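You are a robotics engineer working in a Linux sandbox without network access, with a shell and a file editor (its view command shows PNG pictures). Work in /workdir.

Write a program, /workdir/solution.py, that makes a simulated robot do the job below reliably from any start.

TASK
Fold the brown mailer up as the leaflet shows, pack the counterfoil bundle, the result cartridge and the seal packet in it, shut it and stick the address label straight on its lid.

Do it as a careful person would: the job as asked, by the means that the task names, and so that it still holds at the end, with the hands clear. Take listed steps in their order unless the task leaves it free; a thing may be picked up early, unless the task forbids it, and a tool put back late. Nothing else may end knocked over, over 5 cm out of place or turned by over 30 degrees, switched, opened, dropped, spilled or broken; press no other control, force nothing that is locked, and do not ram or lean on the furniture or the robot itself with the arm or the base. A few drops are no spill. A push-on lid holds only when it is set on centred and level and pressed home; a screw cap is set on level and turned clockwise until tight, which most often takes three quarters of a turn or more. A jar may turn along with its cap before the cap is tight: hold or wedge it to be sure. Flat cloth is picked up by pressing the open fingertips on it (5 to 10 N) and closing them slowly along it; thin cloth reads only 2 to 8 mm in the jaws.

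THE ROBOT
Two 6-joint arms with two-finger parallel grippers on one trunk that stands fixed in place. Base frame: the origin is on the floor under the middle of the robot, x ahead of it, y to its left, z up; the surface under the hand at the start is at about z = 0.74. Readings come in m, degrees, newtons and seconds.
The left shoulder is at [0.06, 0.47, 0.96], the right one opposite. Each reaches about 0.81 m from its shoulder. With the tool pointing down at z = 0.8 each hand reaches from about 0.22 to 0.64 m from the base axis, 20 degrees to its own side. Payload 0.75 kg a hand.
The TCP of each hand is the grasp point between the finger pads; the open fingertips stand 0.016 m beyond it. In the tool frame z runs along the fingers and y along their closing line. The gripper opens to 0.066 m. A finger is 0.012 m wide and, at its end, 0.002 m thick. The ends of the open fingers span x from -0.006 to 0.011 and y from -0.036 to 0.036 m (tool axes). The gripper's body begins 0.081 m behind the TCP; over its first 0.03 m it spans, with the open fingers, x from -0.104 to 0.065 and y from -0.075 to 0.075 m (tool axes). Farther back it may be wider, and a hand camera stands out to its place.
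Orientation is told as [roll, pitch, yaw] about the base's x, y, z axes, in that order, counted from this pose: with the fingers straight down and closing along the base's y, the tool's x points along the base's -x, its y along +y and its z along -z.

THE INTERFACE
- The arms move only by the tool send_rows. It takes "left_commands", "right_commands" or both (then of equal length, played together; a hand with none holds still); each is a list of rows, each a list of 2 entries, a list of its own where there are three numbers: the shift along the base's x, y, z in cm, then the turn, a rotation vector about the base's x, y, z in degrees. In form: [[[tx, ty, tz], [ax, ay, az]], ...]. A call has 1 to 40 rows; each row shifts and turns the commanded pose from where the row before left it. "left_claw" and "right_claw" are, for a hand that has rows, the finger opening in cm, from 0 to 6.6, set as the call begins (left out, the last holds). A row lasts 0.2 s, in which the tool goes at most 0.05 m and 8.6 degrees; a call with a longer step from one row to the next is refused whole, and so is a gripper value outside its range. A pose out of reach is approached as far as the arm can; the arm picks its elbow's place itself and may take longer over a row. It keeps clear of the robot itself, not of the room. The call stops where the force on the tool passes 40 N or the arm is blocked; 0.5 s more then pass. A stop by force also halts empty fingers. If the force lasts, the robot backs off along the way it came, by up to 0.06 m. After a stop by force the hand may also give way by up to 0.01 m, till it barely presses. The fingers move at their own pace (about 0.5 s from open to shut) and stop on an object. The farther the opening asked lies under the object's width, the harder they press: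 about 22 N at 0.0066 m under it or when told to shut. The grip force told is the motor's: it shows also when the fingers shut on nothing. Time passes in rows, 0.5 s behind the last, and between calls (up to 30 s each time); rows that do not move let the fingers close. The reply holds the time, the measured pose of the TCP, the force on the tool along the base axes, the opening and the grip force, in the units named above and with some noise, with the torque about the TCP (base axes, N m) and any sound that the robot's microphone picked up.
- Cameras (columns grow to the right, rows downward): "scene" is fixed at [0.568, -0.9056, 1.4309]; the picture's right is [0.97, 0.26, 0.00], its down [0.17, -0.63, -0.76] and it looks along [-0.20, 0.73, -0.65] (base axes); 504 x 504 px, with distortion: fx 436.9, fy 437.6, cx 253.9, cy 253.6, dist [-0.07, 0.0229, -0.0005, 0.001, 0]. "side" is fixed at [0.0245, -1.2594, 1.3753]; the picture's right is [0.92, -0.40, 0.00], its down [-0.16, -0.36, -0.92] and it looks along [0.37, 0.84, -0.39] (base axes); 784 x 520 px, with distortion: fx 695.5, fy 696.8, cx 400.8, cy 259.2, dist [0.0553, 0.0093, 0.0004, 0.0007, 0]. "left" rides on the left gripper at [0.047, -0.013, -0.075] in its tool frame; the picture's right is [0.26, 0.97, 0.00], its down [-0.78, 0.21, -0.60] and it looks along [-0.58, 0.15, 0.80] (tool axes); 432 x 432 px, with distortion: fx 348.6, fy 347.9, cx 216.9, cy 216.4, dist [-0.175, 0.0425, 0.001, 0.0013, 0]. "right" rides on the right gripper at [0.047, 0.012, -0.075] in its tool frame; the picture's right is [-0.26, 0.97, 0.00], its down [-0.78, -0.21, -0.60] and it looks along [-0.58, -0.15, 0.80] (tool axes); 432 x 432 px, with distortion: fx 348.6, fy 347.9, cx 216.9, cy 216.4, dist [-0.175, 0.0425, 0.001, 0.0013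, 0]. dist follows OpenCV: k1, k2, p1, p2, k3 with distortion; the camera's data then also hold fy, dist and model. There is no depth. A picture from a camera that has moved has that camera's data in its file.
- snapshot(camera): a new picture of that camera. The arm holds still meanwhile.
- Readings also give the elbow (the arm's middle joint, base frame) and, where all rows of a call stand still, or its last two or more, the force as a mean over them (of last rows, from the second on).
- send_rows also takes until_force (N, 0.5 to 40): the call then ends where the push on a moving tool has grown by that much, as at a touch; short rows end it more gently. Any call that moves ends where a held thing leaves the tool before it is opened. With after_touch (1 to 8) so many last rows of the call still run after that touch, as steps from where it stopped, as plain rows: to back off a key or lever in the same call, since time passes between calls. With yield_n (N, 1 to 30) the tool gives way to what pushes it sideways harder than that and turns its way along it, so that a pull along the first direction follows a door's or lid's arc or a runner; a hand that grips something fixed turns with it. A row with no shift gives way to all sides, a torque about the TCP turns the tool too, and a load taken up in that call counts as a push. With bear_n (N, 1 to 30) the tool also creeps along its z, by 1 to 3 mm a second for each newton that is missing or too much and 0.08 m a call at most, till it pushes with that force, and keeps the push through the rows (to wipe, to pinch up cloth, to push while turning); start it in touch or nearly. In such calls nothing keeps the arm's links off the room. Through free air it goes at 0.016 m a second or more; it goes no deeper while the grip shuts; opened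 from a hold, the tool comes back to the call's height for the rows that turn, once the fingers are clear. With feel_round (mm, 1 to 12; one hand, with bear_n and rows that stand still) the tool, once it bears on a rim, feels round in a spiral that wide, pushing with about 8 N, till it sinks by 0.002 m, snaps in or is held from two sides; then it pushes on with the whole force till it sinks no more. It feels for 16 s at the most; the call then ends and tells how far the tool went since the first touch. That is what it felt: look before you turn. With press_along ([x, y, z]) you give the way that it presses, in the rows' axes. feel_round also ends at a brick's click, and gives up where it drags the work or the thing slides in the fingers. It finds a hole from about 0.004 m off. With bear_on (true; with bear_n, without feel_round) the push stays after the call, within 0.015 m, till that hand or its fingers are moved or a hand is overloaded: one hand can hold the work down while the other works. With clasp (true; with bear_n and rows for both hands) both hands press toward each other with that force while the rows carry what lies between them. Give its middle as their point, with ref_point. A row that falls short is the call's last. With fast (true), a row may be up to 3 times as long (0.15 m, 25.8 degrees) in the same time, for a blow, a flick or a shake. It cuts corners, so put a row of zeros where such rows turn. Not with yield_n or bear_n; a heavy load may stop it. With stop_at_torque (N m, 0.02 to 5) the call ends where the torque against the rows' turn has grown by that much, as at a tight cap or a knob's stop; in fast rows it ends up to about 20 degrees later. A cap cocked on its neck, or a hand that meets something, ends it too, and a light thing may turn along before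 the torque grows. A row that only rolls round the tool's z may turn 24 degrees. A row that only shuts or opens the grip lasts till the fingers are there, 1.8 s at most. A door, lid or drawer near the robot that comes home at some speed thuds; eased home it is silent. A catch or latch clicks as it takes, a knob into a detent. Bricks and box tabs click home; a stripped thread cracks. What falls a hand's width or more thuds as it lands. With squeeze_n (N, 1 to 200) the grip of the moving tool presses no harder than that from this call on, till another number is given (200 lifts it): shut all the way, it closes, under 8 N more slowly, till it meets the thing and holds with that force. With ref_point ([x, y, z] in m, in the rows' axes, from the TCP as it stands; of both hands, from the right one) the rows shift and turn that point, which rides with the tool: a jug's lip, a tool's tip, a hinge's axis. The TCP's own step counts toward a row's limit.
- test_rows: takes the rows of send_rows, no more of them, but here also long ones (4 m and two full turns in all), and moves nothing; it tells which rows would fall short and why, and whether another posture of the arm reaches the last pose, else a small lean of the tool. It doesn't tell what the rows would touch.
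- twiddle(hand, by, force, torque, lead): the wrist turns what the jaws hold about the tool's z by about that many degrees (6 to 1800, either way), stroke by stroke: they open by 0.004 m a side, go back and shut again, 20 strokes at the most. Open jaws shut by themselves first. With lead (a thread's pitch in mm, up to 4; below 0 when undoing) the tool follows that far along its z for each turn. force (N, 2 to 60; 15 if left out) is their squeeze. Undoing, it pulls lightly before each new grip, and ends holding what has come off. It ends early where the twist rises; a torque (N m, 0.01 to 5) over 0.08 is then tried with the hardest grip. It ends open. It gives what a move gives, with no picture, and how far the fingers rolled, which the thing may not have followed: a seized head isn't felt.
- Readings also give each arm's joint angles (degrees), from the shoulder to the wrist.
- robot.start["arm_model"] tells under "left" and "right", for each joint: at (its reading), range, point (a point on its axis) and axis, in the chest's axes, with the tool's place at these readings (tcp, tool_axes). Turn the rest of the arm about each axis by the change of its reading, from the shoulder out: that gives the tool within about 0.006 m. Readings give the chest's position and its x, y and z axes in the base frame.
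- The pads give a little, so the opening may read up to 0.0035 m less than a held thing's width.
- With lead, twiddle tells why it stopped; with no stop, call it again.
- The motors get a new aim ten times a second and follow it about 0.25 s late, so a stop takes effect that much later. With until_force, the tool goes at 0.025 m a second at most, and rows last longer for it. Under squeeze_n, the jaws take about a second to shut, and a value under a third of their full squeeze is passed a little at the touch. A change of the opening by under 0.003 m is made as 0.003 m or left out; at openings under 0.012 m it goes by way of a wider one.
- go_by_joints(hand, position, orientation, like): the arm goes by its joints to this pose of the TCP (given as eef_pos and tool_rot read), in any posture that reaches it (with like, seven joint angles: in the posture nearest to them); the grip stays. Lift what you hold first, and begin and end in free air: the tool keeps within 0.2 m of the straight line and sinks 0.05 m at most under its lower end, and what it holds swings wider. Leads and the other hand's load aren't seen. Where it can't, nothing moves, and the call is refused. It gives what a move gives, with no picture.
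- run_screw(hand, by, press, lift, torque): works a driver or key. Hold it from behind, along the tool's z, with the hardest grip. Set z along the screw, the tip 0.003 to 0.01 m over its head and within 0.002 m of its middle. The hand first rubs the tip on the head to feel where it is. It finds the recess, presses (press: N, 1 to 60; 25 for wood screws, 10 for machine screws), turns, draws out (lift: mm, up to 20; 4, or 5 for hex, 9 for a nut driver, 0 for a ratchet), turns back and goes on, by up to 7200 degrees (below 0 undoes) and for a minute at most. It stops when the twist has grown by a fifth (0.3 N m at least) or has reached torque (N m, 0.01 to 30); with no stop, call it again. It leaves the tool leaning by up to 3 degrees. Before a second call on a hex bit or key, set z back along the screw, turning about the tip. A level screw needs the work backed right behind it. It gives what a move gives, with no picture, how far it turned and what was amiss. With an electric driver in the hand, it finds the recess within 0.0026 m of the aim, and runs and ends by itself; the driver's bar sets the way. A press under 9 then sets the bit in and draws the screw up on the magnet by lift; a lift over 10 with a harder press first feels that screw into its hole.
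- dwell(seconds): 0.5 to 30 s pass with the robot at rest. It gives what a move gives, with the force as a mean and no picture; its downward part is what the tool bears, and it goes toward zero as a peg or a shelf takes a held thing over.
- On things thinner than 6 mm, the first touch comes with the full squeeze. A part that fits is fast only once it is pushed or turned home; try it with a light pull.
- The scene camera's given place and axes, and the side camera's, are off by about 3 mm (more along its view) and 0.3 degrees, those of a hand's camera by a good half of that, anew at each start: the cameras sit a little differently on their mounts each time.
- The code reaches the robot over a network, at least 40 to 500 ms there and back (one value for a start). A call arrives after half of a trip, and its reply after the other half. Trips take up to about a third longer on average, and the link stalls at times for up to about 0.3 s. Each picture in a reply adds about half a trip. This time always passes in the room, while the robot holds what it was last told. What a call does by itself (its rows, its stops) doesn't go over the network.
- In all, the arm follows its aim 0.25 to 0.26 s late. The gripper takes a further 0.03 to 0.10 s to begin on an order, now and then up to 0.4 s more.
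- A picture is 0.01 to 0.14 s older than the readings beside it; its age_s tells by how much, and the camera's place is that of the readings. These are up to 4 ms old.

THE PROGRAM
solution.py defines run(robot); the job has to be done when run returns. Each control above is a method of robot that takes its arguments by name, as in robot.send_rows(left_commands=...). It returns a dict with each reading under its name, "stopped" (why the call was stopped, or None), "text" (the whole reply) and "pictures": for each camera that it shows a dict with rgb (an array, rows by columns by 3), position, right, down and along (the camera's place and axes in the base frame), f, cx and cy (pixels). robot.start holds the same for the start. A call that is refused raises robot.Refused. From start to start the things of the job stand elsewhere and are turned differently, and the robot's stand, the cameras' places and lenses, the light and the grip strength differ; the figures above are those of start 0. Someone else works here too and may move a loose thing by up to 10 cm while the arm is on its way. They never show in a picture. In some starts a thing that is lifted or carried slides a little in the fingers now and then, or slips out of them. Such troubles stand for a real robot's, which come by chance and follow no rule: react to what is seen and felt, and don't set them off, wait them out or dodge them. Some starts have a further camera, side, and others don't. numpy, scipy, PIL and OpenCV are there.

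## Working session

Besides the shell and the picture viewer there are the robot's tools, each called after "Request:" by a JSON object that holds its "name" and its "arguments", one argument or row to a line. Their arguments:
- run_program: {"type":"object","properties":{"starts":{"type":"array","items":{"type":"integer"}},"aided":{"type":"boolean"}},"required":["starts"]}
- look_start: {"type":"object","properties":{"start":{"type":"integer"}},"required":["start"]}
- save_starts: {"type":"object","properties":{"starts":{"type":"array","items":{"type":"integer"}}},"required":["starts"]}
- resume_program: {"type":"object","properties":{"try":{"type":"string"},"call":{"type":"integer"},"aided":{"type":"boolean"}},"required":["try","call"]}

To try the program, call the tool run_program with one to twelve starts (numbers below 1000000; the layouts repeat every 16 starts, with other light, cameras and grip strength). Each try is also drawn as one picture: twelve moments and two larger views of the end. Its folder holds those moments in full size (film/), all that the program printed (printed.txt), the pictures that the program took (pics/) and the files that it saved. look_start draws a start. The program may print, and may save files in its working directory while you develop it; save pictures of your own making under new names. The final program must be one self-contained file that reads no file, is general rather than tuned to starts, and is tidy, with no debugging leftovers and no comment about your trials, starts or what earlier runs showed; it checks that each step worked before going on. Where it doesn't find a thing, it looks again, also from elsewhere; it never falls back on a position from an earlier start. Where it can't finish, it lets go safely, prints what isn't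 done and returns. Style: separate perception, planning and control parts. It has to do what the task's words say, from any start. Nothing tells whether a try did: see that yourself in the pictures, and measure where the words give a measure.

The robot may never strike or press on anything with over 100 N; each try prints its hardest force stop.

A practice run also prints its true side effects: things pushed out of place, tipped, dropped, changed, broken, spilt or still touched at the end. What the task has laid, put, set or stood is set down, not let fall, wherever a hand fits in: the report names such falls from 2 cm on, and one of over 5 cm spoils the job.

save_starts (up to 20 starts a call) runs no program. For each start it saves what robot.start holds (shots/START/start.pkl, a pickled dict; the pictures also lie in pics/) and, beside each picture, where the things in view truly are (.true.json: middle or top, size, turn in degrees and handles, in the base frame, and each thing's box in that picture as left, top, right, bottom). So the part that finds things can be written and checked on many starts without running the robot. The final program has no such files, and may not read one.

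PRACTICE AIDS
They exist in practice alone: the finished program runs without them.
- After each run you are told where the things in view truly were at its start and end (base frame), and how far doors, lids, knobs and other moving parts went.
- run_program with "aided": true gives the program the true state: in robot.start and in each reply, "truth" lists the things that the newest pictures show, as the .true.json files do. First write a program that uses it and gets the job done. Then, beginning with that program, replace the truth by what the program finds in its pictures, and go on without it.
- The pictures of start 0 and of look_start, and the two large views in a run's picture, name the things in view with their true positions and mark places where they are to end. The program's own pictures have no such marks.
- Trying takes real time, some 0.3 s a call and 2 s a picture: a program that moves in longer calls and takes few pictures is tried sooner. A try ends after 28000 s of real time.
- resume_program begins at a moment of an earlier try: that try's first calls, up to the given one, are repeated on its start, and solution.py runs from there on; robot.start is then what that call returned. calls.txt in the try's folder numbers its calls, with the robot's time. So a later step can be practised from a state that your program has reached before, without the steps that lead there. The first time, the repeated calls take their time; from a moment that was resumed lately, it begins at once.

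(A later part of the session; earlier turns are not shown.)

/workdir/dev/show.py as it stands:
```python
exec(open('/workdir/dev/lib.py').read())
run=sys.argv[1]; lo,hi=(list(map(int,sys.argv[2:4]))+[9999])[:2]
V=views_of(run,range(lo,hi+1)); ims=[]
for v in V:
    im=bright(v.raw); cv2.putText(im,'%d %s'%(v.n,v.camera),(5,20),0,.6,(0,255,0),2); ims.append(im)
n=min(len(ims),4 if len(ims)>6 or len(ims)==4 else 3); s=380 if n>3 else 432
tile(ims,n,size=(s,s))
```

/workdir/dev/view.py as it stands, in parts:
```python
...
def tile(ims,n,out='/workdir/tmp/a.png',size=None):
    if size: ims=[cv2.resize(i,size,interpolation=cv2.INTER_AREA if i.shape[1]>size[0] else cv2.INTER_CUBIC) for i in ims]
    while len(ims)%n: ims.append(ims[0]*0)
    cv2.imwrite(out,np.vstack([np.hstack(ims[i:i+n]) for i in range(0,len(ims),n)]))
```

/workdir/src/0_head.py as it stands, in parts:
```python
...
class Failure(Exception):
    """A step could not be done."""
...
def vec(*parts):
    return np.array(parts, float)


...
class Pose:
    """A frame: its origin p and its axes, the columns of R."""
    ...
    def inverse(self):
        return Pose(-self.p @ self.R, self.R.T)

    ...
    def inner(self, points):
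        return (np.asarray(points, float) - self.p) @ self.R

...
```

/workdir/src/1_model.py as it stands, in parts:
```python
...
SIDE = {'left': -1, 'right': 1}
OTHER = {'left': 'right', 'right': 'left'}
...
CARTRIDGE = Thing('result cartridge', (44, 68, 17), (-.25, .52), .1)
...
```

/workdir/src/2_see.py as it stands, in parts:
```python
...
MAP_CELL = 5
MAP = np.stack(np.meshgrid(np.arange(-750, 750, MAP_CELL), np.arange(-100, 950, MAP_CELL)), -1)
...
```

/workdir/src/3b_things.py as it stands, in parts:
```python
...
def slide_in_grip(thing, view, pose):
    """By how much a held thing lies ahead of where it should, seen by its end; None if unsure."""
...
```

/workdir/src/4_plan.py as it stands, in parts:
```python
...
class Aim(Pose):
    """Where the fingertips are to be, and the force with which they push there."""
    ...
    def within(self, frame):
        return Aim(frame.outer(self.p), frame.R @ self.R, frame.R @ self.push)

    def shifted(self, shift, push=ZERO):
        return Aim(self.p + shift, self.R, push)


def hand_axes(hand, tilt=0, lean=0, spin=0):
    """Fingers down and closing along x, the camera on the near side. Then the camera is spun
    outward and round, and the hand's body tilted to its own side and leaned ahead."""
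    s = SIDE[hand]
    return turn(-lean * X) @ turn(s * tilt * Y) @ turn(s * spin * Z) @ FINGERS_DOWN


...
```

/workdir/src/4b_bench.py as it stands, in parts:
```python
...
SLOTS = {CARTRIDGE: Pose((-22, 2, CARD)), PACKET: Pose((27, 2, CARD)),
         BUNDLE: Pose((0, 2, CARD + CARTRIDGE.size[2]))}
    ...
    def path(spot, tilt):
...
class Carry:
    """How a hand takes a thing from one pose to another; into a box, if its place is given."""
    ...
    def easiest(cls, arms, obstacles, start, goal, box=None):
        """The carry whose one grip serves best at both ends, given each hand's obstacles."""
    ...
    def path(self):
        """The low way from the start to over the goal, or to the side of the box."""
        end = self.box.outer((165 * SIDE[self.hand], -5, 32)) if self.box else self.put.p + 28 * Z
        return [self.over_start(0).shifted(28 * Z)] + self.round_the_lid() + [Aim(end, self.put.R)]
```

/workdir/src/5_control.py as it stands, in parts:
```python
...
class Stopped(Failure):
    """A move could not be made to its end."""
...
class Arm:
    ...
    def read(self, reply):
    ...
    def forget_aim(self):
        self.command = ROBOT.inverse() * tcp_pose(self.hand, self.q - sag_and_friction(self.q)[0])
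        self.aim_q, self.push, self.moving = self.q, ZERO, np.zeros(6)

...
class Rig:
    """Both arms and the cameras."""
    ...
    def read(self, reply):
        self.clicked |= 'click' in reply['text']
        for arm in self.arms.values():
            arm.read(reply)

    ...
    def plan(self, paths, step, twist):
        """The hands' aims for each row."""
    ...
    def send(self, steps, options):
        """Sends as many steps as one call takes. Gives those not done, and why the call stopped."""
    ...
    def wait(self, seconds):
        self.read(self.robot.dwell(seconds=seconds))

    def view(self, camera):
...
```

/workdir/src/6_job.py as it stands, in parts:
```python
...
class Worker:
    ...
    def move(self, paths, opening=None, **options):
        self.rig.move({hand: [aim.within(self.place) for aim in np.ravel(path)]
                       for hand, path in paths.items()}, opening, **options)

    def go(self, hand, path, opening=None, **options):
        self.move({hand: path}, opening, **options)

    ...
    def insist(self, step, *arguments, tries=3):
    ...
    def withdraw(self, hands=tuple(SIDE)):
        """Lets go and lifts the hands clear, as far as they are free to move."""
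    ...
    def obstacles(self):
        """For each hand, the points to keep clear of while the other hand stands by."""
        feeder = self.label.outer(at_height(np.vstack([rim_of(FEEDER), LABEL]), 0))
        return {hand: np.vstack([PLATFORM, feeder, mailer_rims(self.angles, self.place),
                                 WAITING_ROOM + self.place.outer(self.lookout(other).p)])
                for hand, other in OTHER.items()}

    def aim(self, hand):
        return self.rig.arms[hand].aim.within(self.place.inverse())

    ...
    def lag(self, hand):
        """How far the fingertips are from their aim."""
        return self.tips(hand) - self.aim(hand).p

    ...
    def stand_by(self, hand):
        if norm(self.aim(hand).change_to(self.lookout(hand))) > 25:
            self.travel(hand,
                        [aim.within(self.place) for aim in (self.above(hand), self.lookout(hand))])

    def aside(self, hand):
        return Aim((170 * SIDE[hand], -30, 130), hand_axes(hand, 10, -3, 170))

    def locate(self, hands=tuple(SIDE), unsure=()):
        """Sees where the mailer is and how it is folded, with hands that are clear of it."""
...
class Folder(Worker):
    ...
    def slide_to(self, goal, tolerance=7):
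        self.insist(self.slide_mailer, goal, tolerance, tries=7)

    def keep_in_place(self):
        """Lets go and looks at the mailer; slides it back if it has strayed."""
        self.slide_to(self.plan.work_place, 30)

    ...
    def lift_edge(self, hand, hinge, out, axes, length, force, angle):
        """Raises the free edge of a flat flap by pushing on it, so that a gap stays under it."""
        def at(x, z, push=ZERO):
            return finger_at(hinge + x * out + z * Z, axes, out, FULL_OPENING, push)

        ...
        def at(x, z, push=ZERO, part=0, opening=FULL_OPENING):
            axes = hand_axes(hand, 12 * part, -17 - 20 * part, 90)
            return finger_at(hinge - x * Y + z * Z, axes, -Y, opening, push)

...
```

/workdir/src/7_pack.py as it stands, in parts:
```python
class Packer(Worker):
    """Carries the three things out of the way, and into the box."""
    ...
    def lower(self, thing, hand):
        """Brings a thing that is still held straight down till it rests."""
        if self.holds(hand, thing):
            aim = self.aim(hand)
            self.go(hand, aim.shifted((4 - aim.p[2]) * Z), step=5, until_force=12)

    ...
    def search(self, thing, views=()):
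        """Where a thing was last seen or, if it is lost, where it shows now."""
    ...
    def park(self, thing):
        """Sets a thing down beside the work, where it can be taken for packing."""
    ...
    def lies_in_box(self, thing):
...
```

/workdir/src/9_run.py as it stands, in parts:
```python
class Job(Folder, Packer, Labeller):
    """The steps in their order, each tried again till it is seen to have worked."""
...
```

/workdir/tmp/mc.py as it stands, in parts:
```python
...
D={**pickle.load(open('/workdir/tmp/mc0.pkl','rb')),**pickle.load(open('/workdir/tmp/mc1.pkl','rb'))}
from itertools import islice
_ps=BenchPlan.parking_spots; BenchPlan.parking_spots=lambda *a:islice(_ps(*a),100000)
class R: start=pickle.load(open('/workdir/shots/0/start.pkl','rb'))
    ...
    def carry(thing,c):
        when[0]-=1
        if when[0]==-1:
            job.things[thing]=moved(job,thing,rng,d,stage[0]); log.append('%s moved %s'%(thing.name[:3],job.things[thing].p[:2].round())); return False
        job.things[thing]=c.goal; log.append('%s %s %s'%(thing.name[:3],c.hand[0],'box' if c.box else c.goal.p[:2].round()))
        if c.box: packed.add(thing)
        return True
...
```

```bash
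cd /workdir && cat dev/harness.py dev/x4.py res; cat src/3_track.py
```

```text
# ---------------- practice harness (never part of the final program)
import pickle, glob, inspect, traceback, io
def log(*a):
    with open('log.txt', 'a') as f: print(*a, file=f)
def ints(v): return ','.join('%d' % round(x) for x in v)
def short(n): return ''.join(w[0] for w in n.split())
def true_pose(t): return Pose.flat(-1000*t['centre'][1], 1000*t['centre'][0], t['yaw']+90)
class Tape:
    def __init__(s, robot):
        s.robot = robot; s.Refused = robot.Refused; s.f = open('tape.pkl', 'wb'); s.n = -1; s.truth = {}; s.seen = {}; s.job = None; s.shift = Pose(ZERO)
        s.start = s.keep(dict(robot.start))
    def keep(s, r):
        s.n += 1; pickle.dump((s.n, r), s.f); s.f.flush()
        s.fresh = {t['name'].replace('brown mailer ', ''): t for t in r.get('truth', [])}; s.truth.update(s.fresh); return r
    def true_place(s): return s.shift * true_pose(s.truth['brown mailer'])
    def state(s, tag, hands):
        j = s.job; o = '%d %s' % (s.n, tag); B = s.true_place() if 'brown mailer' in s.truth else j.place
        for h in hands:
            a = j.rig.arms[h]
            o += ' |%s %s e%s F%s w%.0f' % (h[0].upper(), ints(B.inner(a.tips.p)), ints((a.tips.p - a.aim.p) @ B.R), ints(a.force @ B.R), a.opening)
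        now = {short(n): round(t['now']) for n, t in sorted(s.fresh.items()) if 'now' in t}
        if 'brown mailer' in s.truth:
            T = true_pose(s.truth['brown mailer'])
            for n, t in s.fresh.items():
                k = n.split()[1][0] + 'w' if n.endswith(' ear') else 'LID' if n.endswith('wing') else 0
                if k and k not in now: u = (ROBOT.R @ t['axis']) @ T.R; now[k] = round(angle_of(u[1] * (-1 if k == 'fw' else 1), u[2]) + 3) % 180 - 3
            now.update(box=ints((*B.p[:2], B.yaw)), tilt=s.truth['brown mailer']['tilt'])
            for n in ('counterfoil bundle', 'result cartridge', 'seal packet', 'address label'):
                if n in s.fresh:
                    t = s.fresh[n]; P = true_pose(t); Q = T.inverse() * P; P = Q if norm(Q.p) < 90 else P; now[short(n)] = ints((*P.p[:2], 1000*t['centre'][2]-740, P.yaw, t['tilt']))
        ch = {k: v for k, v in now.items() if (k not in s.seen or abs(vec(*v.split(',')) - vec(*s.seen[k].split(','))).max() > 1 if isinstance(v, str) else abs(s.seen.get(k, 0) - v) > 1)}
        s.seen.update(ch)
        if tag.startswith('seat'):
            a, b = (s.truth.get(n, {}).get('now', 0) for n in side_panels(hands[0])[1:]); ch.update(top=a, d=round(7 * cos_sin(a)[1] + 66 * cos_sin(a + b)[1], 1), w=round(j.rig.arms[hands[0]].opening, 1))
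        log(o, '|', ' '.join('%s=%s' % kv for kv in ch.items()))
    def __getattr__(s, name):
        def call(**k):
            r = s.keep(getattr(s.robot, name)(**k))
            if name in ('send_rows', 'dwell') and s.job:
                f = inspect.currentframe().f_back
                while f.f_code.co_name in ('move', 'go', 'both', 'grip', 'wait', 'send', '<lambda>'): f = f.f_back
                for a in s.job.rig.arms.values(): a.read(r)
                s.state(f.f_code.co_name[:11], [h for h in SIDE if h + '_commands' in k])
                extra = [l[:110] for l in r['text'].split('\n') if not l.startswith(('time', 'left_', 'right_', 'chest', 'left joints', 'right joints', 'stops so'))]
                if extra: log('   !!', extra)
            return r
        return call
def practice(cls, stages, old=None, at=None):
    def run(robot):
        tape = Tape(robot); G = globals()
        class Out(pickle.Pickler):
            def persistent_id(s, o): return 'tape' if o is tape else o.__name__ if isinstance(o, type) and G.get(o.__name__) is o else None
        class In(pickle.Unpickler):
            def persistent_load(s, n): return tape if n == 'tape' else G.get(n, cls)
        job = cls(tape); todo = list(stages)
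        if old and robot.start.get('time', 1) > 0:
            was, tape.n, tape.truth, tape.shift = In(open(glob.glob('/workdir/runs/%s*/at_%s.pkl' % (old, at))[0], 'rb')).load()
            vars(job).update(vars(was)); todo = todo[[f.__name__ for f in todo].index(at):]
        tape.job = job; view, locate = Rig.view, Worker.locate
        def saving(rig, camera):
            v = view(rig, camera); pickle.dump(dict(n=tape.n, camera=camera, q=v.q, pose=(v.pose.p, v.pose.R), warmth=v.bench_tint, place=(*job.place.p[:2], job.place.yaw), shift=tape.shift.p, truth=dict(tape.truth), fresh=set(tape.fresh), angles=dict(job.angles),
                tips={h: (a.tips.p, a.tips.R, a.opening) for h, a in job.rig.arms.items()}), open('view%03d.pkl' % tape.n, 'wb')); return v
        told = {}
        def locating(s, *a, **k):
            r = locate(s, *a, **k); o = '%d  SEE ag%.2f' % (tape.n, FITS[-1].agreement if FITS else 0)
            if 'brown mailer' in tape.fresh: d = tape.true_place().inverse() * s.place; o += ' err %.1f,%.1f,%.1f' % (*d.p[:2], d.yaw)
            else: o += ' at ' + ints((*s.place.p[:2], s.place.yaw))
            ch = {n: a for n, a in s.angles.items() if abs(a - told.get(n, 0)) > (1.2 if n in ('front wall', 'back wall', 'lid') else 4)}; told.update(ch)
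            log(o, ' '.join('%s~%.0f' % (short(n), a) for n, a in ch.items())); return r
        FITS = []; init = MailerFit.__init__
        def noting(s, *a, **k): FITS[:] = [s]; init(s, *a, **k)
        Rig.view, Worker.locate, MailerFit.__init__ = saving, locating, noting
        try:
            for f in todo:
                with open('at_%s.pkl' % f.__name__, 'wb') as file: Out(file).dump((job, tape.n, tape.truth, tape.shift))
                log('== %s at call %d' % (f.__name__, tape.n)); f(job, tape)
        except Exception as e: log('EXC', repr(e), [(t.name, t.lineno) for t in traceback.extract_tb(e.__traceback__)][1:]); job.rig.view('scene')
    return run
def end(job, tape): job.rig.view('scene')
def stage(name):
    def f(job,tape): getattr(job,name)()
    f.__name__=name; return f
def P3(P): return P and ints((*P.p[:2],P.yaw))
_survey=Job.survey
def survey(job):
    r=_survey(job); tape=job.rig.robot
    if tape.truth: tape.shift=Pose(job.place.p-true_pose(tape.truth['brown mailer']).p)
    log('shift',tape.shift.p.round(1),[len(s) for s in job.rig.calibration.sightings],'blank',P3(job.place),'things',[P3(p) for p in job.things.values()],'label',P3(job.label),'route',job.plan and [P3(p) for p in job.plan.route+[job.plan.work_place]]); return r
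Job.survey=survey
def noted(name,show):
    f=globals()[name]
    def g(*a,**k): r=f(*a,**k); log('   ..',name,show(r,*a)); return r
    globals()[name]=g
noted('find_thing',lambda r,th,*a:(th.name[:6],P3(r))); noted('slide_in_grip',lambda r,*a:r)
noted('fit_label',lambda r,v,p,**k:r and (p.inverse()*r).p[:2].round(1).tolist()+[round((p.inverse()*r).yaw,1)])
JOB,STAGES=Job,[stage(n) for n in 'make_room set_out fold_front fold_ears fold_back fold_right fold_left pack_things flaps shut address'.split()]+[end]; run=practice(JOB,STAGES)
def _stop_init(s,*a): Exception.__init__(s,*a); log('   !! Stopped',a,[t.name for t in traceback.extract_stack()[-6:-1]])
Stopped.__init__=_stop_init
#!/bin/bash
# res RUN STAGE [x-file] : build a solution that resumes RUN at STAGE
cd /workdir; ./build ${3:-x4}; echo "run=practice(JOB,STAGES,'$1','$2')" >> solution.py; grep "== $2 at" runs/$1*/log.txt
# --------------------------------------------------------------------------------------------
# Perception: the mailer at any stage of folding, by its outline
# --------------------------------------------------------------------------------------------

CORNERS = {name: np.vstack([at_height(panel.outline, z) for z in (-CARD / 2, CARD / 2)])
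           for name, panel in PANELS.items()}
RIMS = {name: along_edges(at_height(panel.outline, 0), 3.4) for name, panel in PANELS.items()}
SHRINK = 3


def filled(shape, outlines):
    image = np.zeros(shape, np.uint8)
    for pixels in outlines:
        cv2.fillConvexPoly(image, cv2.convexHull(np.int32(16 * pixels)), 1, shift=4)
    return image


class MailerFit:
    """Fits the mailer's place and folds to pictures. The doubts say how far each fold may be from
    what is expected; the values are changes, in units of these doubts."""

    def __init__(self, views, place, angles, doubts):
        self.views, self.names = views, list(doubts)
        self.expected = np.r_[place.p[:2], place.yaw, [angles[name] for name in doubts]]
        self.doubts = np.r_[12, 12, 5, list(doubts.values())]
        self.place, self.angles, self.agreement = place, dict(angles), 0
        self.evidence = [view.card_evidence[::SHRINK, ::SHRINK] for view in views]

    def poses(self, values):
        x, y, yaw, *angles = self.expected + self.doubts * values[:len(self.doubts)]
        self.place = Pose.flat(x, y, yaw)
        self.angles.update(zip(self.names, angles))
        return panel_poses(self.angles, self.place)

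    def overlap(self, values):
        poses = self.poses(values)
        corners = [poses[name].outer(points) for name, points in CORNERS.items()]
        ends = np.cumsum([len(points) for points in corners])[:-1]
        return sum((seen * filled(seen.shape,
                                  np.split(view.pixels(np.vstack(corners)) / SHRINK, ends))).sum()
                   for view, seen in zip(self.views, self.evidence)) - 6 * values[3:] @ values[3:]

    def climb(self, values):
        for step, count in ((1, 1), (.6, 2), (.7, 5), (.4, 2), (.2, 2), (.1, 2)):
            for way in np.eye(len(values)):
                values = max((values + k * step * way
                              for k in sorted(range(-count, count + 1), key=abs)),
                             key=self.overlap)
        return values

    def outline(self, view, poses):
        """For each panel, the points of its rim that bound the mailer in a picture; and the
        picture's outward direction at these."""
        rims = {}
        for name, (points, ways) in RIMS.items():
            camera = poses[name].inverse() * view.pose
            normals = view.normals(points, ways, camera) * np.sign(camera.p[2])
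            thick = view.pixels(points + Z, camera) - view.pixels(points, camera)
            points = points + np.outer(np.sign((thick * normals).sum(1)), CARD / 2 * Z)
            rims[name] = points, view.pixels(points, camera), normals
        covered = filled(view.light.shape, [pixels for _, pixels, _ in rims.values()])
        free = {name: view.shows(pixels) & (sample(covered, pixels + 3 * normals) == 0)
                for name, (_, pixels, normals) in rims.items()}
        return ({name: rims[name][0][free[name]] for name in rims},
                np.vstack([rims[name][2][free[name]] for name in rims]))

    def refine(self, values):
        """Moves the outline onto the pictures' edges; each camera may shift a little."""
        values = np.r_[values, np.zeros(3 * len(self.views))]
        for reach in (9, 6, 4, 3):
            outlines = [self.outline(view, self.poses(values)) for view in self.views]

            def pixels(values):
                poses, shifts = self.poses(values), values[len(self.doubts):].reshape(-1, 3)
                return [view.pixels(np.vstack([poses[name].outer(rim[name]) for name in rim])
                                    + shift)
                        for view, (rim, _), shift in zip(self.views, outlines, shifts)]

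            edges = [(*steepest_fall(view.brownness, at, normals, reach), normals,
                      sample(np.float32(view.lit), at + 3 * normals) > .5)
                     for view, at, (_, normals) in zip(self.views, pixels(values), outlines)]
            found, fall, normals, lit = (np.concatenate(part) for part in zip(*edges))

            def misfit(values):
                return ((np.vstack(pixels(values)) - found) * normals).sum(1) * (fall > 1.2) / 3

            values, off, _ = robust_fit(misfit, values, reach / 12, restraint=1)
        agree = (fall > 1.2) & (abs(off) < .5)
        self.agreement = agree.sum() / max((lit | agree).sum(), 100)
        return self

    def near(self):
        """Begins at what is expected, and also with the folds that are much in doubt undone."""
        undone = -self.expected / self.doubts * (self.doubts > 20)
        starts = [0 * undone, undone] if abs(undone).max() > 1.5 else [0 * undone]
        return self.refine(max(map(self.climb, starts), key=self.overlap))

    def far(self):
        """Searches the surroundings of the expected place first."""
        grid = np.mgrid[-12:12.1:2, -12:12.1:2, -9:9.1:3].reshape(3, -1).T
        starts = sorted(np.c_[grid, np.zeros((len(grid), len(self.names)))], key=self.overlap)[-4:]
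        return self.refine(max(map(self.climb, starts), key=self.overlap))
```

```bash
cd /workdir && cat > dev/x5.py <<'E'
_move=Rig.move
def slow(s,paths,opening=None,step=30,twist=7,**k):
    if step!=16: return _move(s,paths,opening,step,twist,**k)
    for aims in s.plan({h:np.ravel(p)[:3] for h,p in paths.items()},step,twist): s.send([aims],{})
    s.view('right'); s.view('left'); raise Failure('diagnosed')
Rig.move=slow
E
./res 089_start117 pack_things "x4 x5"
```

```text
== pack_things at call 296
```

Request:
{"name": "resume_program", "arguments": {
  "try": "089_start117",
  "call": 296,
  "aided": true
}}

```text
start 117: the program ran to its end; ended at 769 s after 28 calls; force stops 0; side effects: returns cartridge is still touched; picture: runs/090_start117/film.png
truly, at the start (base frame, m): brown mailer middle [0.343, 0.082, 0.741], turned -57.0 degrees; counterfoil bundle middle [0.525, 0.414, 0.748], turned 104.0 degrees; brown mailer inside top [0.346, 0.084, 0.743], turned -57.0 degrees; result cartridge middle [0.375, 0.373, 0.748], turned -33.0 degrees; seal packet middle [0.64, 0.316, 0.748], turned 129.0 degrees; address label middle [0.471, -0.371, 0.815], turned -60.0 degrees; brown mailer front wall middle [0.272, 0.036, 0.741], turned to 0.0 degrees (shut 90.0, open 0.0); brown mailer right front ear middle [0.331, -0.053, 0.741], turned to -0.0 degrees (shut 90.0, open 0.0); brown mailer right outer wall middle [0.408, -0.02, 0.741], turned to -0.0 degrees (shut 90.0, open 0.0); brown mailer left front ear middle [0.215, 0.128, 0.741], turned to -0.0 degrees (shut 90.0, open 0.0); brown mailer right wall top middle [0.427, -0.05, 0.741], turned to -0.0 degrees (shut 90.0, open 0.0); brown mailer left lid wing middle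 [0.428, 0.256, 0.741], turned to 0.0 degrees (shut 90.0, open 0.0); brown mailer right inner wall middle [0.446, -0.08, 0.741], turned to -0.0 degrees (shut 90.0, open 0.0); brown mailer back wall middle [0.413, 0.127, 0.741], turned to -0.0 degrees (shut 90.0, open 0.0); brown mailer left outer wall middle [0.277, 0.183, 0.741], turned to -0.0 degrees (shut 90.0, open 0.0); brown mailer right back ear middle [0.47, 0.036, 0.741], turned to 0.0 degrees (shut 90.0, open 0.0)
truly, at the end (base frame, m): brown mailer middle [0.375, -0.085, 0.741], turned -91.0 degrees; counterfoil bundle middle [0.525, 0.414, 0.748], turned 104.0 degrees; brown mailer inside top [0.379, -0.085, 0.743], turned -91.0 degrees; result cartridge middle [0.377, 0.027, 0.817], turned -179.0 degrees; seal packet middle [0.64, 0.316, 0.748], turned 129.0 degrees; address label middle [0.471, -0.371, 0.815], turned -60.0 degrees; brown mailer left wall top middle [0.376, 0.0, 0.806], turned to 94.7 degrees (shut 90.0, open 0.0); brown mailer left lid wing middle [0.429, 0.015, 0.856], turned to 0.0 degrees (shut 90.0, open 0.0); brown mailer left outer wall middle [0.376, 0.004, 0.774], turned to 89.6 degrees (shut 90.0, open 0.0); brown mailer left inner wall middle [0.376, -0.004, 0.774], turned to 84.6 degrees (shut 90.0, open 0.0); brown mailer left front ear middle [0.347, 0.001, 0.773], turned to 89.4 degrees (shut 90.0, open 0.0); brown mailer left back ear middle [0.405, 0.0, 0.773], turned to 89.4 degrees (shut 90.0, open 0.0); brown mailer right lid wing middle [0.426, -0.186, 0.856], turned to 0.0 degrees (shut 90.0, open 0.0); brown mailer right wall top middle [0.374, -0.17, 0.806], turned to 93.4 degrees (shut 90.0, open 0.0); brown mailer lid middle [0.428, -0.086, 0.856], turned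 to 0.0 degrees (shut 90.0, open 0.0); brown mailer front wall middle [0.323, -0.084, 0.774], turned to 89.4 degrees (shut 90.0, open 0.0)
truly, parts that move: brown mailer front wall turns from 90 (shut) to 0 (open) degrees: 0 at the start, 0 to 150.4 on the way, 89.4 at the end; brown mailer right front ear turns from 90 (shut) to 0 (open) degrees: -0 at the start, -42.3 to 172 on the way, 89.4 at the end; brown mailer right outer wall turns from 90 (shut) to 0 (open) degrees: -0 at the start, -0 to 90.5 on the way, 89.6 at the end; brown mailer left front ear turns from 90 (shut) to 0 (open) degrees: -0 at the start, -42.3 to 172 on the way, 89.4 at the end; brown mailer right wall top turns from 90 (shut) to 0 (open) degrees: -0 at the start, -0.1 to 99.3 on the way, 93.4 at the end; brown mailer left lid wing turns from 90 (shut) to 0 (open) degrees: 0 at the start, 0 to 0 on the way, 0 at the end; brown mailer right inner wall turns from 90 (shut) to 0 (open) degrees: -0 at the start, -0 to 111 on the way, 86 at the end; brown mailer back wall turns from 90 (shut) to 0 (open) degrees: -0 at the start, -0 to 89.4 on the way, 89.4 at the end
```

```bash
cd /workdir && tail -17 runs/090_start117/log.txt | cut -c1-150; python3 dev/show.py 090 309 330
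```

```text
306 slow |L -369,5,4 e0,0,0 F-1,-4,2 w66 | 
307 slow |L -368,5,4 e1,0,0 F-1,-2,4 w43 | 
308 slow |L -165,-3,32 e0,-1,0 F-4,-2,0 w43 | rc=-169,373,34,-90,3
   .. slide_in_grip 4.0
310 slow |L -155,-3,46 e0,-1,1 F0,1,-4 w43 | rc=-160,374,41,-90,6
311 slow |L -146,-2,58 e1,-1,1 F1,1,-5 w43 | rc=-151,375,53,-90,6
312 slow |L -138,0,69 e0,-1,0 F1,1,-5 w43 | rc=-142,376,64,-90,6
313 slow |L -128,0,82 e1,-2,0 F0,0,-4 w43 | rc=-134,377,77,-90,6
314 slow |L -114,0,83 e0,-2,1 F-5,-4,1 w43 | rc=-119,377,78,-90,6
315 slow |L -112,-2,83 e0,-3,1 F-5,-3,0 w43 | box=9,381,0 rc=-104,376,78,-90,6
316 slow |L -111,-1,82 e-1,-2,0 F-5,-3,0 w43 | box=23,381,0 rc=-89,377,77,-89,6
317 slow |L -112,0,81 e-1,-1,-1 F-6,-3,0 w43 | box=39,380,0 rc=-73,377,76,-90,6
318 slow |L -111,0,81 e-1,-1,-1 F-6,-4,0 w43 | box=54,380,0 rc=-58,377,76,-90,6
319 slow |L -111,-2,82 e0,-1,0 F-6,-4,0 w43 | box=70,380,-1 rc=-42,377,77,-90,6
320 slow |L -111,-1,81 e-1,-1,-1 F-6,-4,0 w43 | box=84,379,-1 rc=-28,377,77,-90,6
321 slow |L -111,-1,81 e-1,-1,-1 F-7,-5,0 w43 | 
EXC Failure('diagnosed') [('f', 2440), ('pack_things', 2319), ('insist', 1339), ('pack', 2107), ('carry', 2043), ('put_down', 2017), ('slow', 2462)]
```

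View /workdir/tmp/a.png

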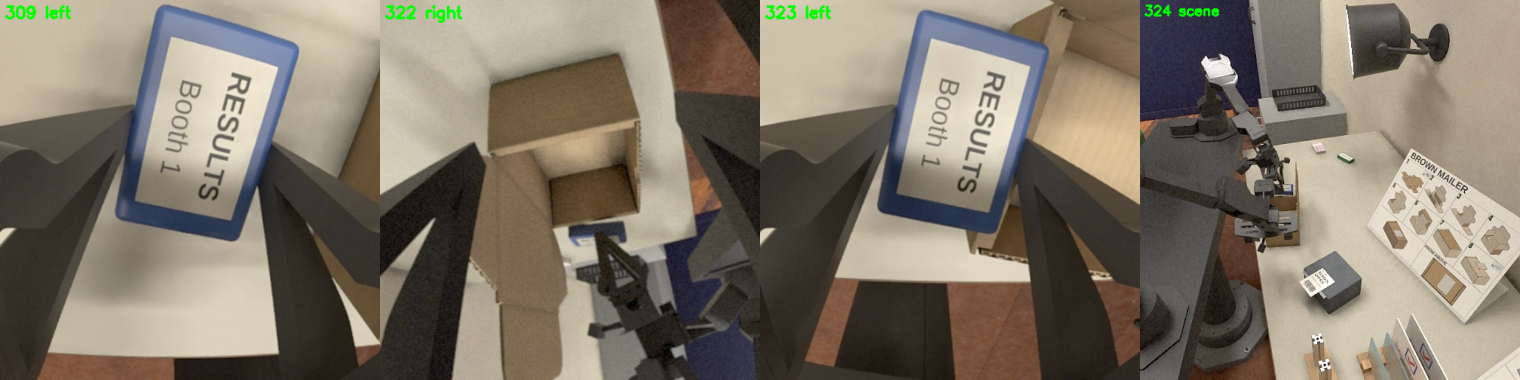

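```bash
cd /workdir && ./ed 3b <<'E'
def bare_bench(views, covered):
=====
def near_edge(cells):
    """The straight line, as a y for each column of the map, at which a region mostly begins."""
    x, first = MAP[0, :, 0], MAP[cells.argmax(0), 0, 1]
    lines = (y + slope * x for y, slope in product(range(150, 350, 2), np.arange(-.4, .4, .01)))
    return max(lines, key=lambda line: np.sum(abs(line - first) < MAP_CELL))


def bare_bench(views, covered):
#####
    if not bare.any():
=====
    bare &= MAP[..., 1] > near_edge(bare | covered) - MAP_CELL
    if not bare.any():
E
./ed 6 <<'E'
        """Raises the free edge of a flat flap by pushing on it, so that a gap stays under it."""
=====
        """Raises the free edge of a flat flap by pushing on it, so that a gap stays under it.
        False if the finger finds no bench beside that edge."""
#####
        self.go(hand, at(length + 5, -2, -3 * Z), step=4)
        floor = self.lag(hand)[2] - 2
        self.move({hand: at(length - 2, floor, -force * out - 3 * Z), OTHER[hand]: braced}, step=3)
=====
        for depth in (2, 4, 6):
            self.go(hand, at(length + 5, -2, -3 * Z), step=4)
            if self.lag(hand)[2] < -1.5:
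                return False
            floor = self.lag(hand)[2] - depth
            self.move({hand: at(length - 2, floor, -force * out - 3 * Z), OTHER[hand]: braced},
                      step=3)
            if self.rig.arms[hand].force[2] > 1:
                break
#####
                   OTHER[hand]: holder})
=====
                   OTHER[hand]: holder})
        return True
#####
            self.lift_edge(hand, hinge, -Y, hand_axes(hand, 0, -16, 90), 65, 23, 30)
=====
            if not self.lift_edge(hand, hinge, -Y, hand_axes(hand, 0, -16, 90), 65, 23, 30):
                self.plan.front_place *= Pose(15 * Y)
                raise Stopped('the front wall reaches over the edge of the bench')
E
./ed 7 <<'E'
    def put_down(self, thing, carry):
.....
        self.things[thing] = carry.goal
=====
    def put_down(self, thing, carry):
        hand = carry.hand
        self.rig.move({hand: carry.path()}, step=18, twist=6, rest=1)
        if carry.box:
            self.locate([OTHER[hand]])
        held = self.rig.arms[hand].tips * carry.grip.inverse()
        grip = carry.grip.shifted(-(slide_in_grip(thing, self.rig.view(hand), held) or 0) * Y)
        if carry.box:
            put = grip.within(SLOTS[thing])
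            beside = Aim((135 * SIDE[hand], 0, OVER_WALL), put.R)
            over = put.shifted((OVER_WALL - put.p[2]) * Z)
            self.go(hand, [beside, over, over, put.shifted(22 * Z)], step=16)
            self.go(hand, put.shifted(-Z), step=5, rest=1)
        else:
            self.rig.move({hand: grip.shifted(-Z).within(carry.goal)}, step=5, rest=1)
            self.things[thing] = carry.goal
#####
            except Stopped:
                self.lower(thing, carry.hand)
=====
            except Failure:
                self.lower(thing, carry.hand)
#####
        self.stand_by('left')
        self.go('right', [self.aside('right'),
=====
        self.go('right', [self.aside('right'),
#####
    def pack(self, thing):
.....
            return self.lies_in_box(thing)
        return False
=====
    def pack(self, thing):
        """Whether a thing is seen in the box; if not, it is taken there or to a better spot."""
        self.keep_in_place()
        if not self.things[thing] and self.lies_in_box(thing):
            return True
        pose = self.search(thing)
        x, y, _ = self.place.inner(pose.p)
        if abs(x) < 160 and abs(y) < 90:
            self.slide_to(self.place * Pose((x - 200 * np.sign(x)) * X), 20)
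            self.insist(self.park, thing)
        elif carry := Carry.easiest(self.rig.arms, self.obstacles(), pose,
                                    self.place * SLOTS[thing], self.place):
            self.carry(thing, carry)
        else:
            self.park(thing)
        return False
E
./ed 6 <<'E'
LID_DOWN = 68
=====
OVER_WALL = 96      # the fingertips' height when they take a thing into the box
LID_DOWN = 68
E
./ed 9 <<'E'
self.pack, thing, tries=7
=====
self.pack, thing, tries=8
E
cat > tmp/edge2.py <<'E'
exec(open('/workdir/tmp/mc.py').read().split("class R")[0])
ims=[]
for n in range(16):
    bare=D[n]['bare']; keep=MAP[...,1]>near_edge(bare)-MAP_CELL
    im=np.zeros(bare.shape+(3,),np.uint8); im[bare]=200; im[bare&~keep]=(0,0,255); im[~bare&keep]=(90,40,0); ims.append(cv2.resize(im[45:125][::-1],None,fx=1.25,fy=2,interpolation=cv2.INTER_NEAREST))
tile(ims,4)
E
sed -i 's/^from itertools import islice/#/; s/^_ps=.*//' tmp/mc.py; python3 tmp/edge2.py; python3 dev/wrap.py; ./build x4; ./mockall
```

```text
(no output)
```

View /workdir/tmp/a.png

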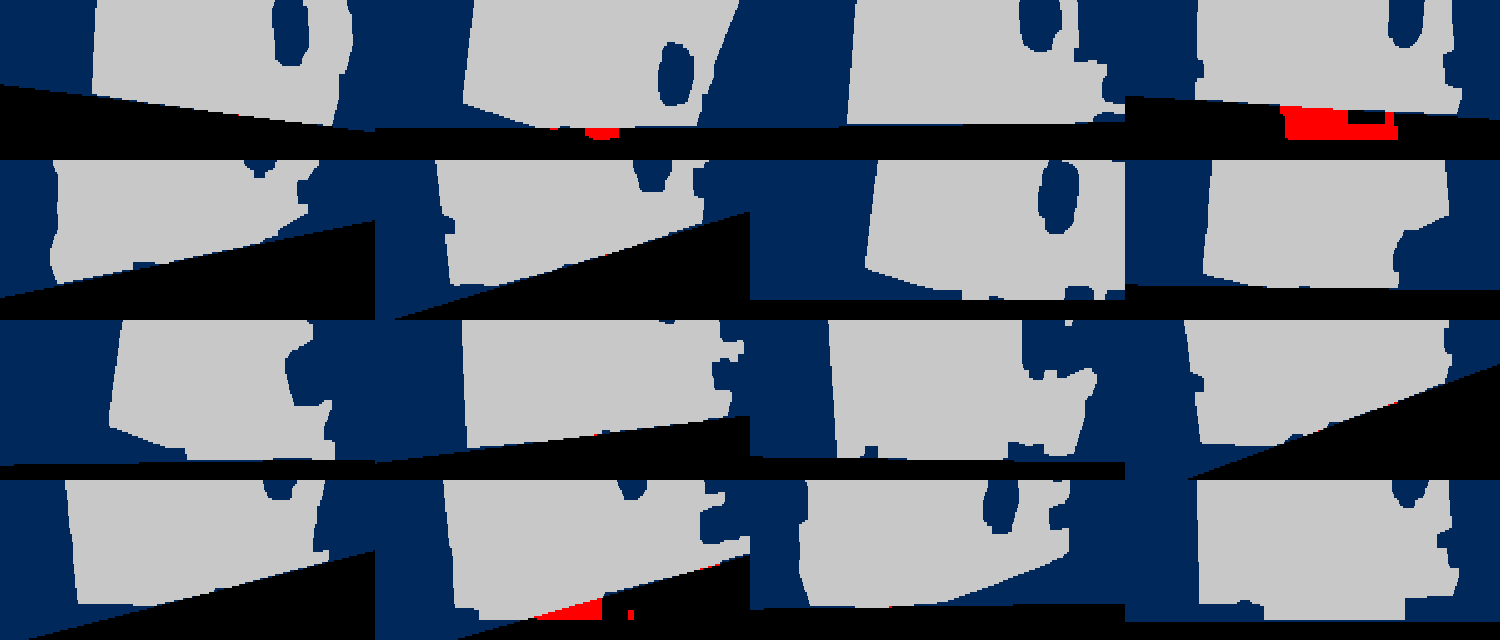

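```bash
cd /workdir && cat > dev/x5.py <<'E'
_pt=Job.pack_things
def pack_things(job):
    job.rig.wait(.5)
    for a in job.rig.arms.values(): a.forget_aim()
    job.things[CARTRIDGE]=None; job.withdraw(); _pt(job); raise Failure('enough')
Job.pack_things=pack_things
E
./res 089_start117 pack_things "x4 x5"
```

```text
== pack_things at call 296
```

Request:
{"name": "resume_program", "arguments": {
  "try": "089_start117",
  "call": 312,
  "aided": true
}}

```text
start 117: the program ran to its end; ended at 950 s after 83 calls; force stops 0; side effects: none; picture: runs/091_start117/film.png
truly, at the start (base frame, m): brown mailer middle [0.343, 0.082, 0.741], turned -57.0 degrees; counterfoil bundle middle [0.525, 0.414, 0.748], turned 104.0 degrees; brown mailer inside top [0.346, 0.084, 0.743], turned -57.0 degrees; result cartridge middle [0.375, 0.373, 0.748], turned -33.0 degrees; seal packet middle [0.64, 0.316, 0.748], turned 129.0 degrees; address label middle [0.471, -0.371, 0.815], turned -60.0 degrees; brown mailer front wall middle [0.272, 0.036, 0.741], turned to 0.0 degrees (shut 90.0, open 0.0); brown mailer right front ear middle [0.331, -0.053, 0.741], turned to -0.0 degrees (shut 90.0, open 0.0); brown mailer right outer wall middle [0.408, -0.02, 0.741], turned to -0.0 degrees (shut 90.0, open 0.0); brown mailer left front ear middle [0.215, 0.128, 0.741], turned to -0.0 degrees (shut 90.0, open 0.0); brown mailer right wall top middle [0.427, -0.05, 0.741], turned to -0.0 degrees (shut 90.0, open 0.0); brown mailer left lid wing middle [0.428, 0.256, 0.741], turned to 0.0 degrees (shut 90.0, open 0.0); brown mailer right inner wall middle [0.446, -0.08, 0.741], turned to -0.0 degrees (shut 90.0, open 0.0); brown mailer back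 wall middle [0.413, 0.127, 0.741], turned to -0.0 degrees (shut 90.0, open 0.0); brown mailer left outer wall middle [0.277, 0.183, 0.741], turned to -0.0 degrees (shut 90.0, open 0.0); brown mailer right back ear middle [0.47, 0.036, 0.741], turned to 0.0 degrees (shut 90.0, open 0.0)
truly, at the end (base frame, m): brown mailer middle [0.374, 0.008, 0.741], turned -92.0 degrees; counterfoil bundle middle [0.379, 0.009, 0.768], turned 178.0 degrees; brown mailer inside top [0.378, 0.008, 0.743], turned -92.0 degrees; result cartridge middle [0.375, 0.04, 0.751], turned 176.0 degrees; seal packet middle [0.376, -0.015, 0.751], turned 178.0 degrees; address label middle [0.471, -0.371, 0.815], turned -60.0 degrees; brown mailer right lid wing middle [0.424, -0.094, 0.856], turned to 0.0 degrees (shut 90.0, open 0.0); brown mailer right wall top middle [0.372, -0.077, 0.806], turned to 93.3 degrees (shut 90.0, open 0.0); brown mailer right front ear middle [0.343, -0.076, 0.773], turned to 89.4 degrees (shut 90.0, open 0.0); brown mailer right outer wall middle [0.372, -0.08, 0.774], turned to 89.6 degrees (shut 90.0, open 0.0); brown mailer right inner wall middle [0.372, -0.073, 0.774], turned to 86.0 degrees (shut 90.0, open 0.0); brown mailer right back ear middle [0.401, -0.078, 0.773], turned to 89.4 degrees (shut 90.0, open 0.0); brown mailer left lid wing middle [0.429, 0.108, 0.856], turned to 0.0 degrees (shut 90.0, open 0.0); brown mailer lid middle [0.427, 0.007, 0.856], turned to 0.0 degrees (shut 90.0, open 0.0); brown mailer left wall top middle [0.376, 0.093, 0.806], turned to 94.7 degrees (shut 90.0, open 0.0); brown mailer tuck flap middle [0.428, 0.007, 0.935], turned to -0.0 degrees (shut 90.0, open 0.0)
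truly, parts that move: brown mailer front wall turns from 90 (shut) to 0 (open) degrees: 0 at the start, 0 to 89.4 on the way, 89.4 at the end; brown mailer right front ear turns from 90 (shut) to 0 (open) degrees: -0 at the start, -0 to 89.4 on the way, 89.4 at the end; brown mailer right outer wall turns from 90 (shut) to 0 (open) degrees: -0 at the start, -0 to 89.6 on the way, 89.6 at the end; brown mailer left front ear turns from 90 (shut) to 0 (open) degrees: -0 at the start, -0 to 89.4 on the way, 89.4 at the end; brown mailer right wall top turns from 90 (shut) to 0 (open) degrees: -0 at the start, -0 to 93.4 on the way, 93.3 at the end; brown mailer left lid wing turns from 90 (shut) to 0 (open) degrees: 0 at the start, 0 to 0 on the way, 0 at the end; brown mailer right inner wall turns from 90 (shut) to 0 (open) degrees: -0 at the start, -0 to 86 on the way, 86 at the end; brown mailer back wall turns from 90 (shut) to 0 (open) degrees: -0 at the start, -0 to 89.4 on the way, 89.4 at the end
```

```bash
cd /workdir && W=150 ./st 091_start117 pack_things | head -60; cat > dev/x5.py <<'E'
def fold_back(job): raise Failure('enough')
Job.fold_back=fold_back
E
./res 089_start110 fold_ears "x4 x5"
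```

```text
== pack_things at call 296
297 pack_things | bw=89 fw=89 liw=85 low=90 lwt=95 rbe=89 rfe=89 riw=86 row=90 box=-4,381,0 cb=-414,525,8,-166,0 rc=-26,-2,11,-90,0 sp=-316,640,8,-141
298 withdraw |L -23,-2,5 e0,0,0 F1,1,2 w66 | box=-7,379,-2
300 withdraw |L -24,-10,24 e-2,-4,-1 F8,4,-4 w66 | rwt=93
302 withdraw |L -24,-9,123 e-2,-3,-2 F0,1,-4 w66 |
315  SEE ag0.79 err -0.2,-1.2,0.0 fw~91 bw~89 lfe~89 lbe~94 low~90 lwt~94 liw~86 rfe~89 rbe~93 row~90 rwt~94 riw~86
322  SEE ag0.77 err 0.1,0.2,0.1 
324 travel |L -250,-16,94 e0,0,-1 F-2,-1,1 w66 | lbe=89
   .. find_thing ('seal p', '-314,645,-52')
   .. find_thing ('seal p', '-314,645,-52')
333 put_down |L -274,70,32 e0,-1,0 F1,5,-4 w35 | sp=-283,452,34,15,26
334 put_down |L -165,-8,32 e0,-3,0 F-4,-3,1 w35 | sp=-174,374,36,-92,1
336  SEE ag0.77 err -0.8,0.9,-0.1 fw~89
   .. slide_in_grip 2.0
338 put_down |L 25,0,29 e-2,-1,0 F1,0,2 w35 | sp=24,3,34,-90,1
339 put_down |L 24,0,6 e-2,-1,0 F-6,-4,6 w35 | sp=23,2,11,-90,0
340 release |L 24,0,7 e-2,-1,1 F-1,-1,0 w43 | rc=-32,0,11,-92,0
345  SEE ag0.77 err 0.2,1.0,0.1 
352  SEE ag0.77 err 0.1,1.2,0.0 
   .. find_thing ('counte', '-414,530,-76')
   .. find_thing ('counte', '-414,530,-76')
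363 put_down |L -300,22,31 e-1,-1,-1 F2,5,-4 w44 | cb=-312,405,35,-8,23
364 put_down |L -164,-6,32 e1,-2,0 F-3,-3,1 w44 | cb=-173,375,37,-92,1
366  SEE ag0.78 err -0.4,1.7,-0.1 
   .. slide_in_grip 1.0
368 put_down |L -2,2,46 e-1,-1,0 F0,0,2 w44 | cb=-2,5,52,-90,0
369 put_down |L -1,3,23 e0,0,0 F1,1,2 w44 | cb=-2,5,30,-90,0
370 release |L -1,2,23 e0,0,0 F1,1,2 w52 | cb=-1,5,28,-90,2
375  SEE ag0.77 err -0.0,1.3,0.0 
EXC Failure('enough') [('f', 2466), ('pack_things', 2488)]
== fold_ears at call 125
```

```bash
cd /workdir && cat > dev/x5.py <<'E'
_pd=Packer.put_down; ONCE=[1]
def put_down(s,thing,carry):
    if not ONCE: return _pd(s,thing,carry)
    ONCE.pop(); s.rig.move({carry.hand: carry.path()}, step=18, twist=6, rest=1)
    s.go(carry.hand,s.aim(carry.hand).shifted(vec(110,-15,-10)),step=8); raise Stopped('test')
Packer.put_down=put_down
def flaps(job): raise Failure('enough')
Job.flaps=flaps
E
./res 089_start117 pack_things "x4 x5"
```

```text
== pack_things at call 296
```

Request:
{"name": "resume_program", "arguments": {
  "try": "089_start117",
  "call": 296,
  "aided": true
}}

```text
start 117: the program ran to its end; ended at 1111 s after 173 calls; force stops 0; side effects: none; picture: runs/092_start117/film.png
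truly, at the start (base frame, m): brown mailer middle [0.343, 0.082, 0.741], turned -57.0 degrees; counterfoil bundle middle [0.525, 0.414, 0.748], turned 104.0 degrees; brown mailer inside top [0.346, 0.084, 0.743], turned -57.0 degrees; result cartridge middle [0.375, 0.373, 0.748], turned -33.0 degrees; seal packet middle [0.64, 0.316, 0.748], turned 129.0 degrees; address label middle [0.471, -0.371, 0.815], turned -60.0 degrees; brown mailer front wall middle [0.272, 0.036, 0.741], turned to 0.0 degrees (shut 90.0, open 0.0); brown mailer right front ear middle [0.331, -0.053, 0.741], turned to -0.0 degrees (shut 90.0, open 0.0); brown mailer right outer wall middle [0.408, -0.02, 0.741], turned to -0.0 degrees (shut 90.0, open 0.0); brown mailer left front ear middle [0.215, 0.128, 0.741], turned to -0.0 degrees (shut 90.0, open 0.0); brown mailer right wall top middle [0.427, -0.05, 0.741], turned to -0.0 degrees (shut 90.0, open 0.0); brown mailer left lid wing middle [0.428, 0.256, 0.741], turned to 0.0 degrees (shut 90.0, open 0.0); brown mailer right inner wall middle [0.446, -0.08, 0.741], turned to -0.0 degrees (shut 90.0, open 0.0); brown mailer back wall middle [0.413, 0.127, 0.741], turned to -0.0 degrees (shut 90.0, open 0.0); brown mailer left outer wall middle [0.277, 0.183, 0.741], turned to -0.0 degrees (shut 90.0, open 0.0); brown mailer right back ear middle [0.47, 0.036, 0.741], turned to 0.0 degrees (shut 90.0, open 0.0)
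truly, at the end (base frame, m): brown mailer middle [0.367, 0.0, 0.741], turned -90.0 degrees; counterfoil bundle middle [0.367, 0.002, 0.768], turned 180.0 degrees; brown mailer inside top [0.371, 0.0, 0.743], turned -90.0 degrees; result cartridge middle [0.37, 0.028, 0.751], turned 178.0 degrees; seal packet middle [0.369, -0.026, 0.751], turned 179.0 degrees; address label middle [0.471, -0.371, 0.815], turned -60.0 degrees; brown mailer right lid wing middle [0.42, -0.1, 0.856], turned to 0.0 degrees (shut 90.0, open 0.0); brown mailer right wall top middle [0.368, -0.085, 0.806], turned to 93.3 degrees (shut 90.0, open 0.0); brown mailer right front ear middle [0.339, -0.085, 0.772], turned to 89.5 degrees (shut 90.0, open 0.0); brown mailer right outer wall middle [0.368, -0.088, 0.774], turned to 89.6 degrees (shut 90.0, open 0.0); brown mailer right inner wall middle [0.368, -0.081, 0.774], turned to 86.0 degrees (shut 90.0, open 0.0); brown mailer right back ear middle [0.397, -0.085, 0.773], turned to 89.5 degrees (shut 90.0, open 0.0); brown mailer left lid wing middle [0.419, 0.101, 0.856], turned to 0.0 degrees (shut 90.0, open 0.0); brown mailer lid middle [0.419, 0.0, 0.856], turned to -0.1 degrees (shut 90.0, open 0.0); brown mailer left wall top middle [0.367, 0.086, 0.806], turned to 92.7 degrees (shut 90.0, open 0.0); brown mailer tuck flap middle [0.42, 0.0, 0.935], turned to -0.0 degrees (shut 90.0, open 0.0)
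truly, parts that move: brown mailer front wall turns from 90 (shut) to 0 (open) degrees: 0 at the start, 0 to 90.2 on the way, 90.2 at the end; brown mailer right front ear turns from 90 (shut) to 0 (open) degrees: -0 at the start, -0 to 89.5 on the way, 89.5 at the end; brown mailer right outer wall turns from 90 (shut) to 0 (open) degrees: -0 at the start, -0 to 89.6 on the way, 89.6 at the end; brown mailer left front ear turns from 90 (shut) to 0 (open) degrees: -0 at the start, -0 to 89.5 on the way, 89.5 at the end; brown mailer right wall top turns from 90 (shut) to 0 (open) degrees: -0 at the start, -0 to 93.4 on the way, 93.3 at the end; brown mailer left lid wing turns from 90 (shut) to 0 (open) degrees: 0 at the start, 0 to 0 on the way, 0 at the end; brown mailer right inner wall turns from 90 (shut) to 0 (open) degrees: -0 at the start, -0 to 86 on the way, 86 at the end; brown mailer back wall turns from 90 (shut) to 0 (open) degrees: -0 at the start, -0 to 89.8 on the way, 89.8 at the end
```

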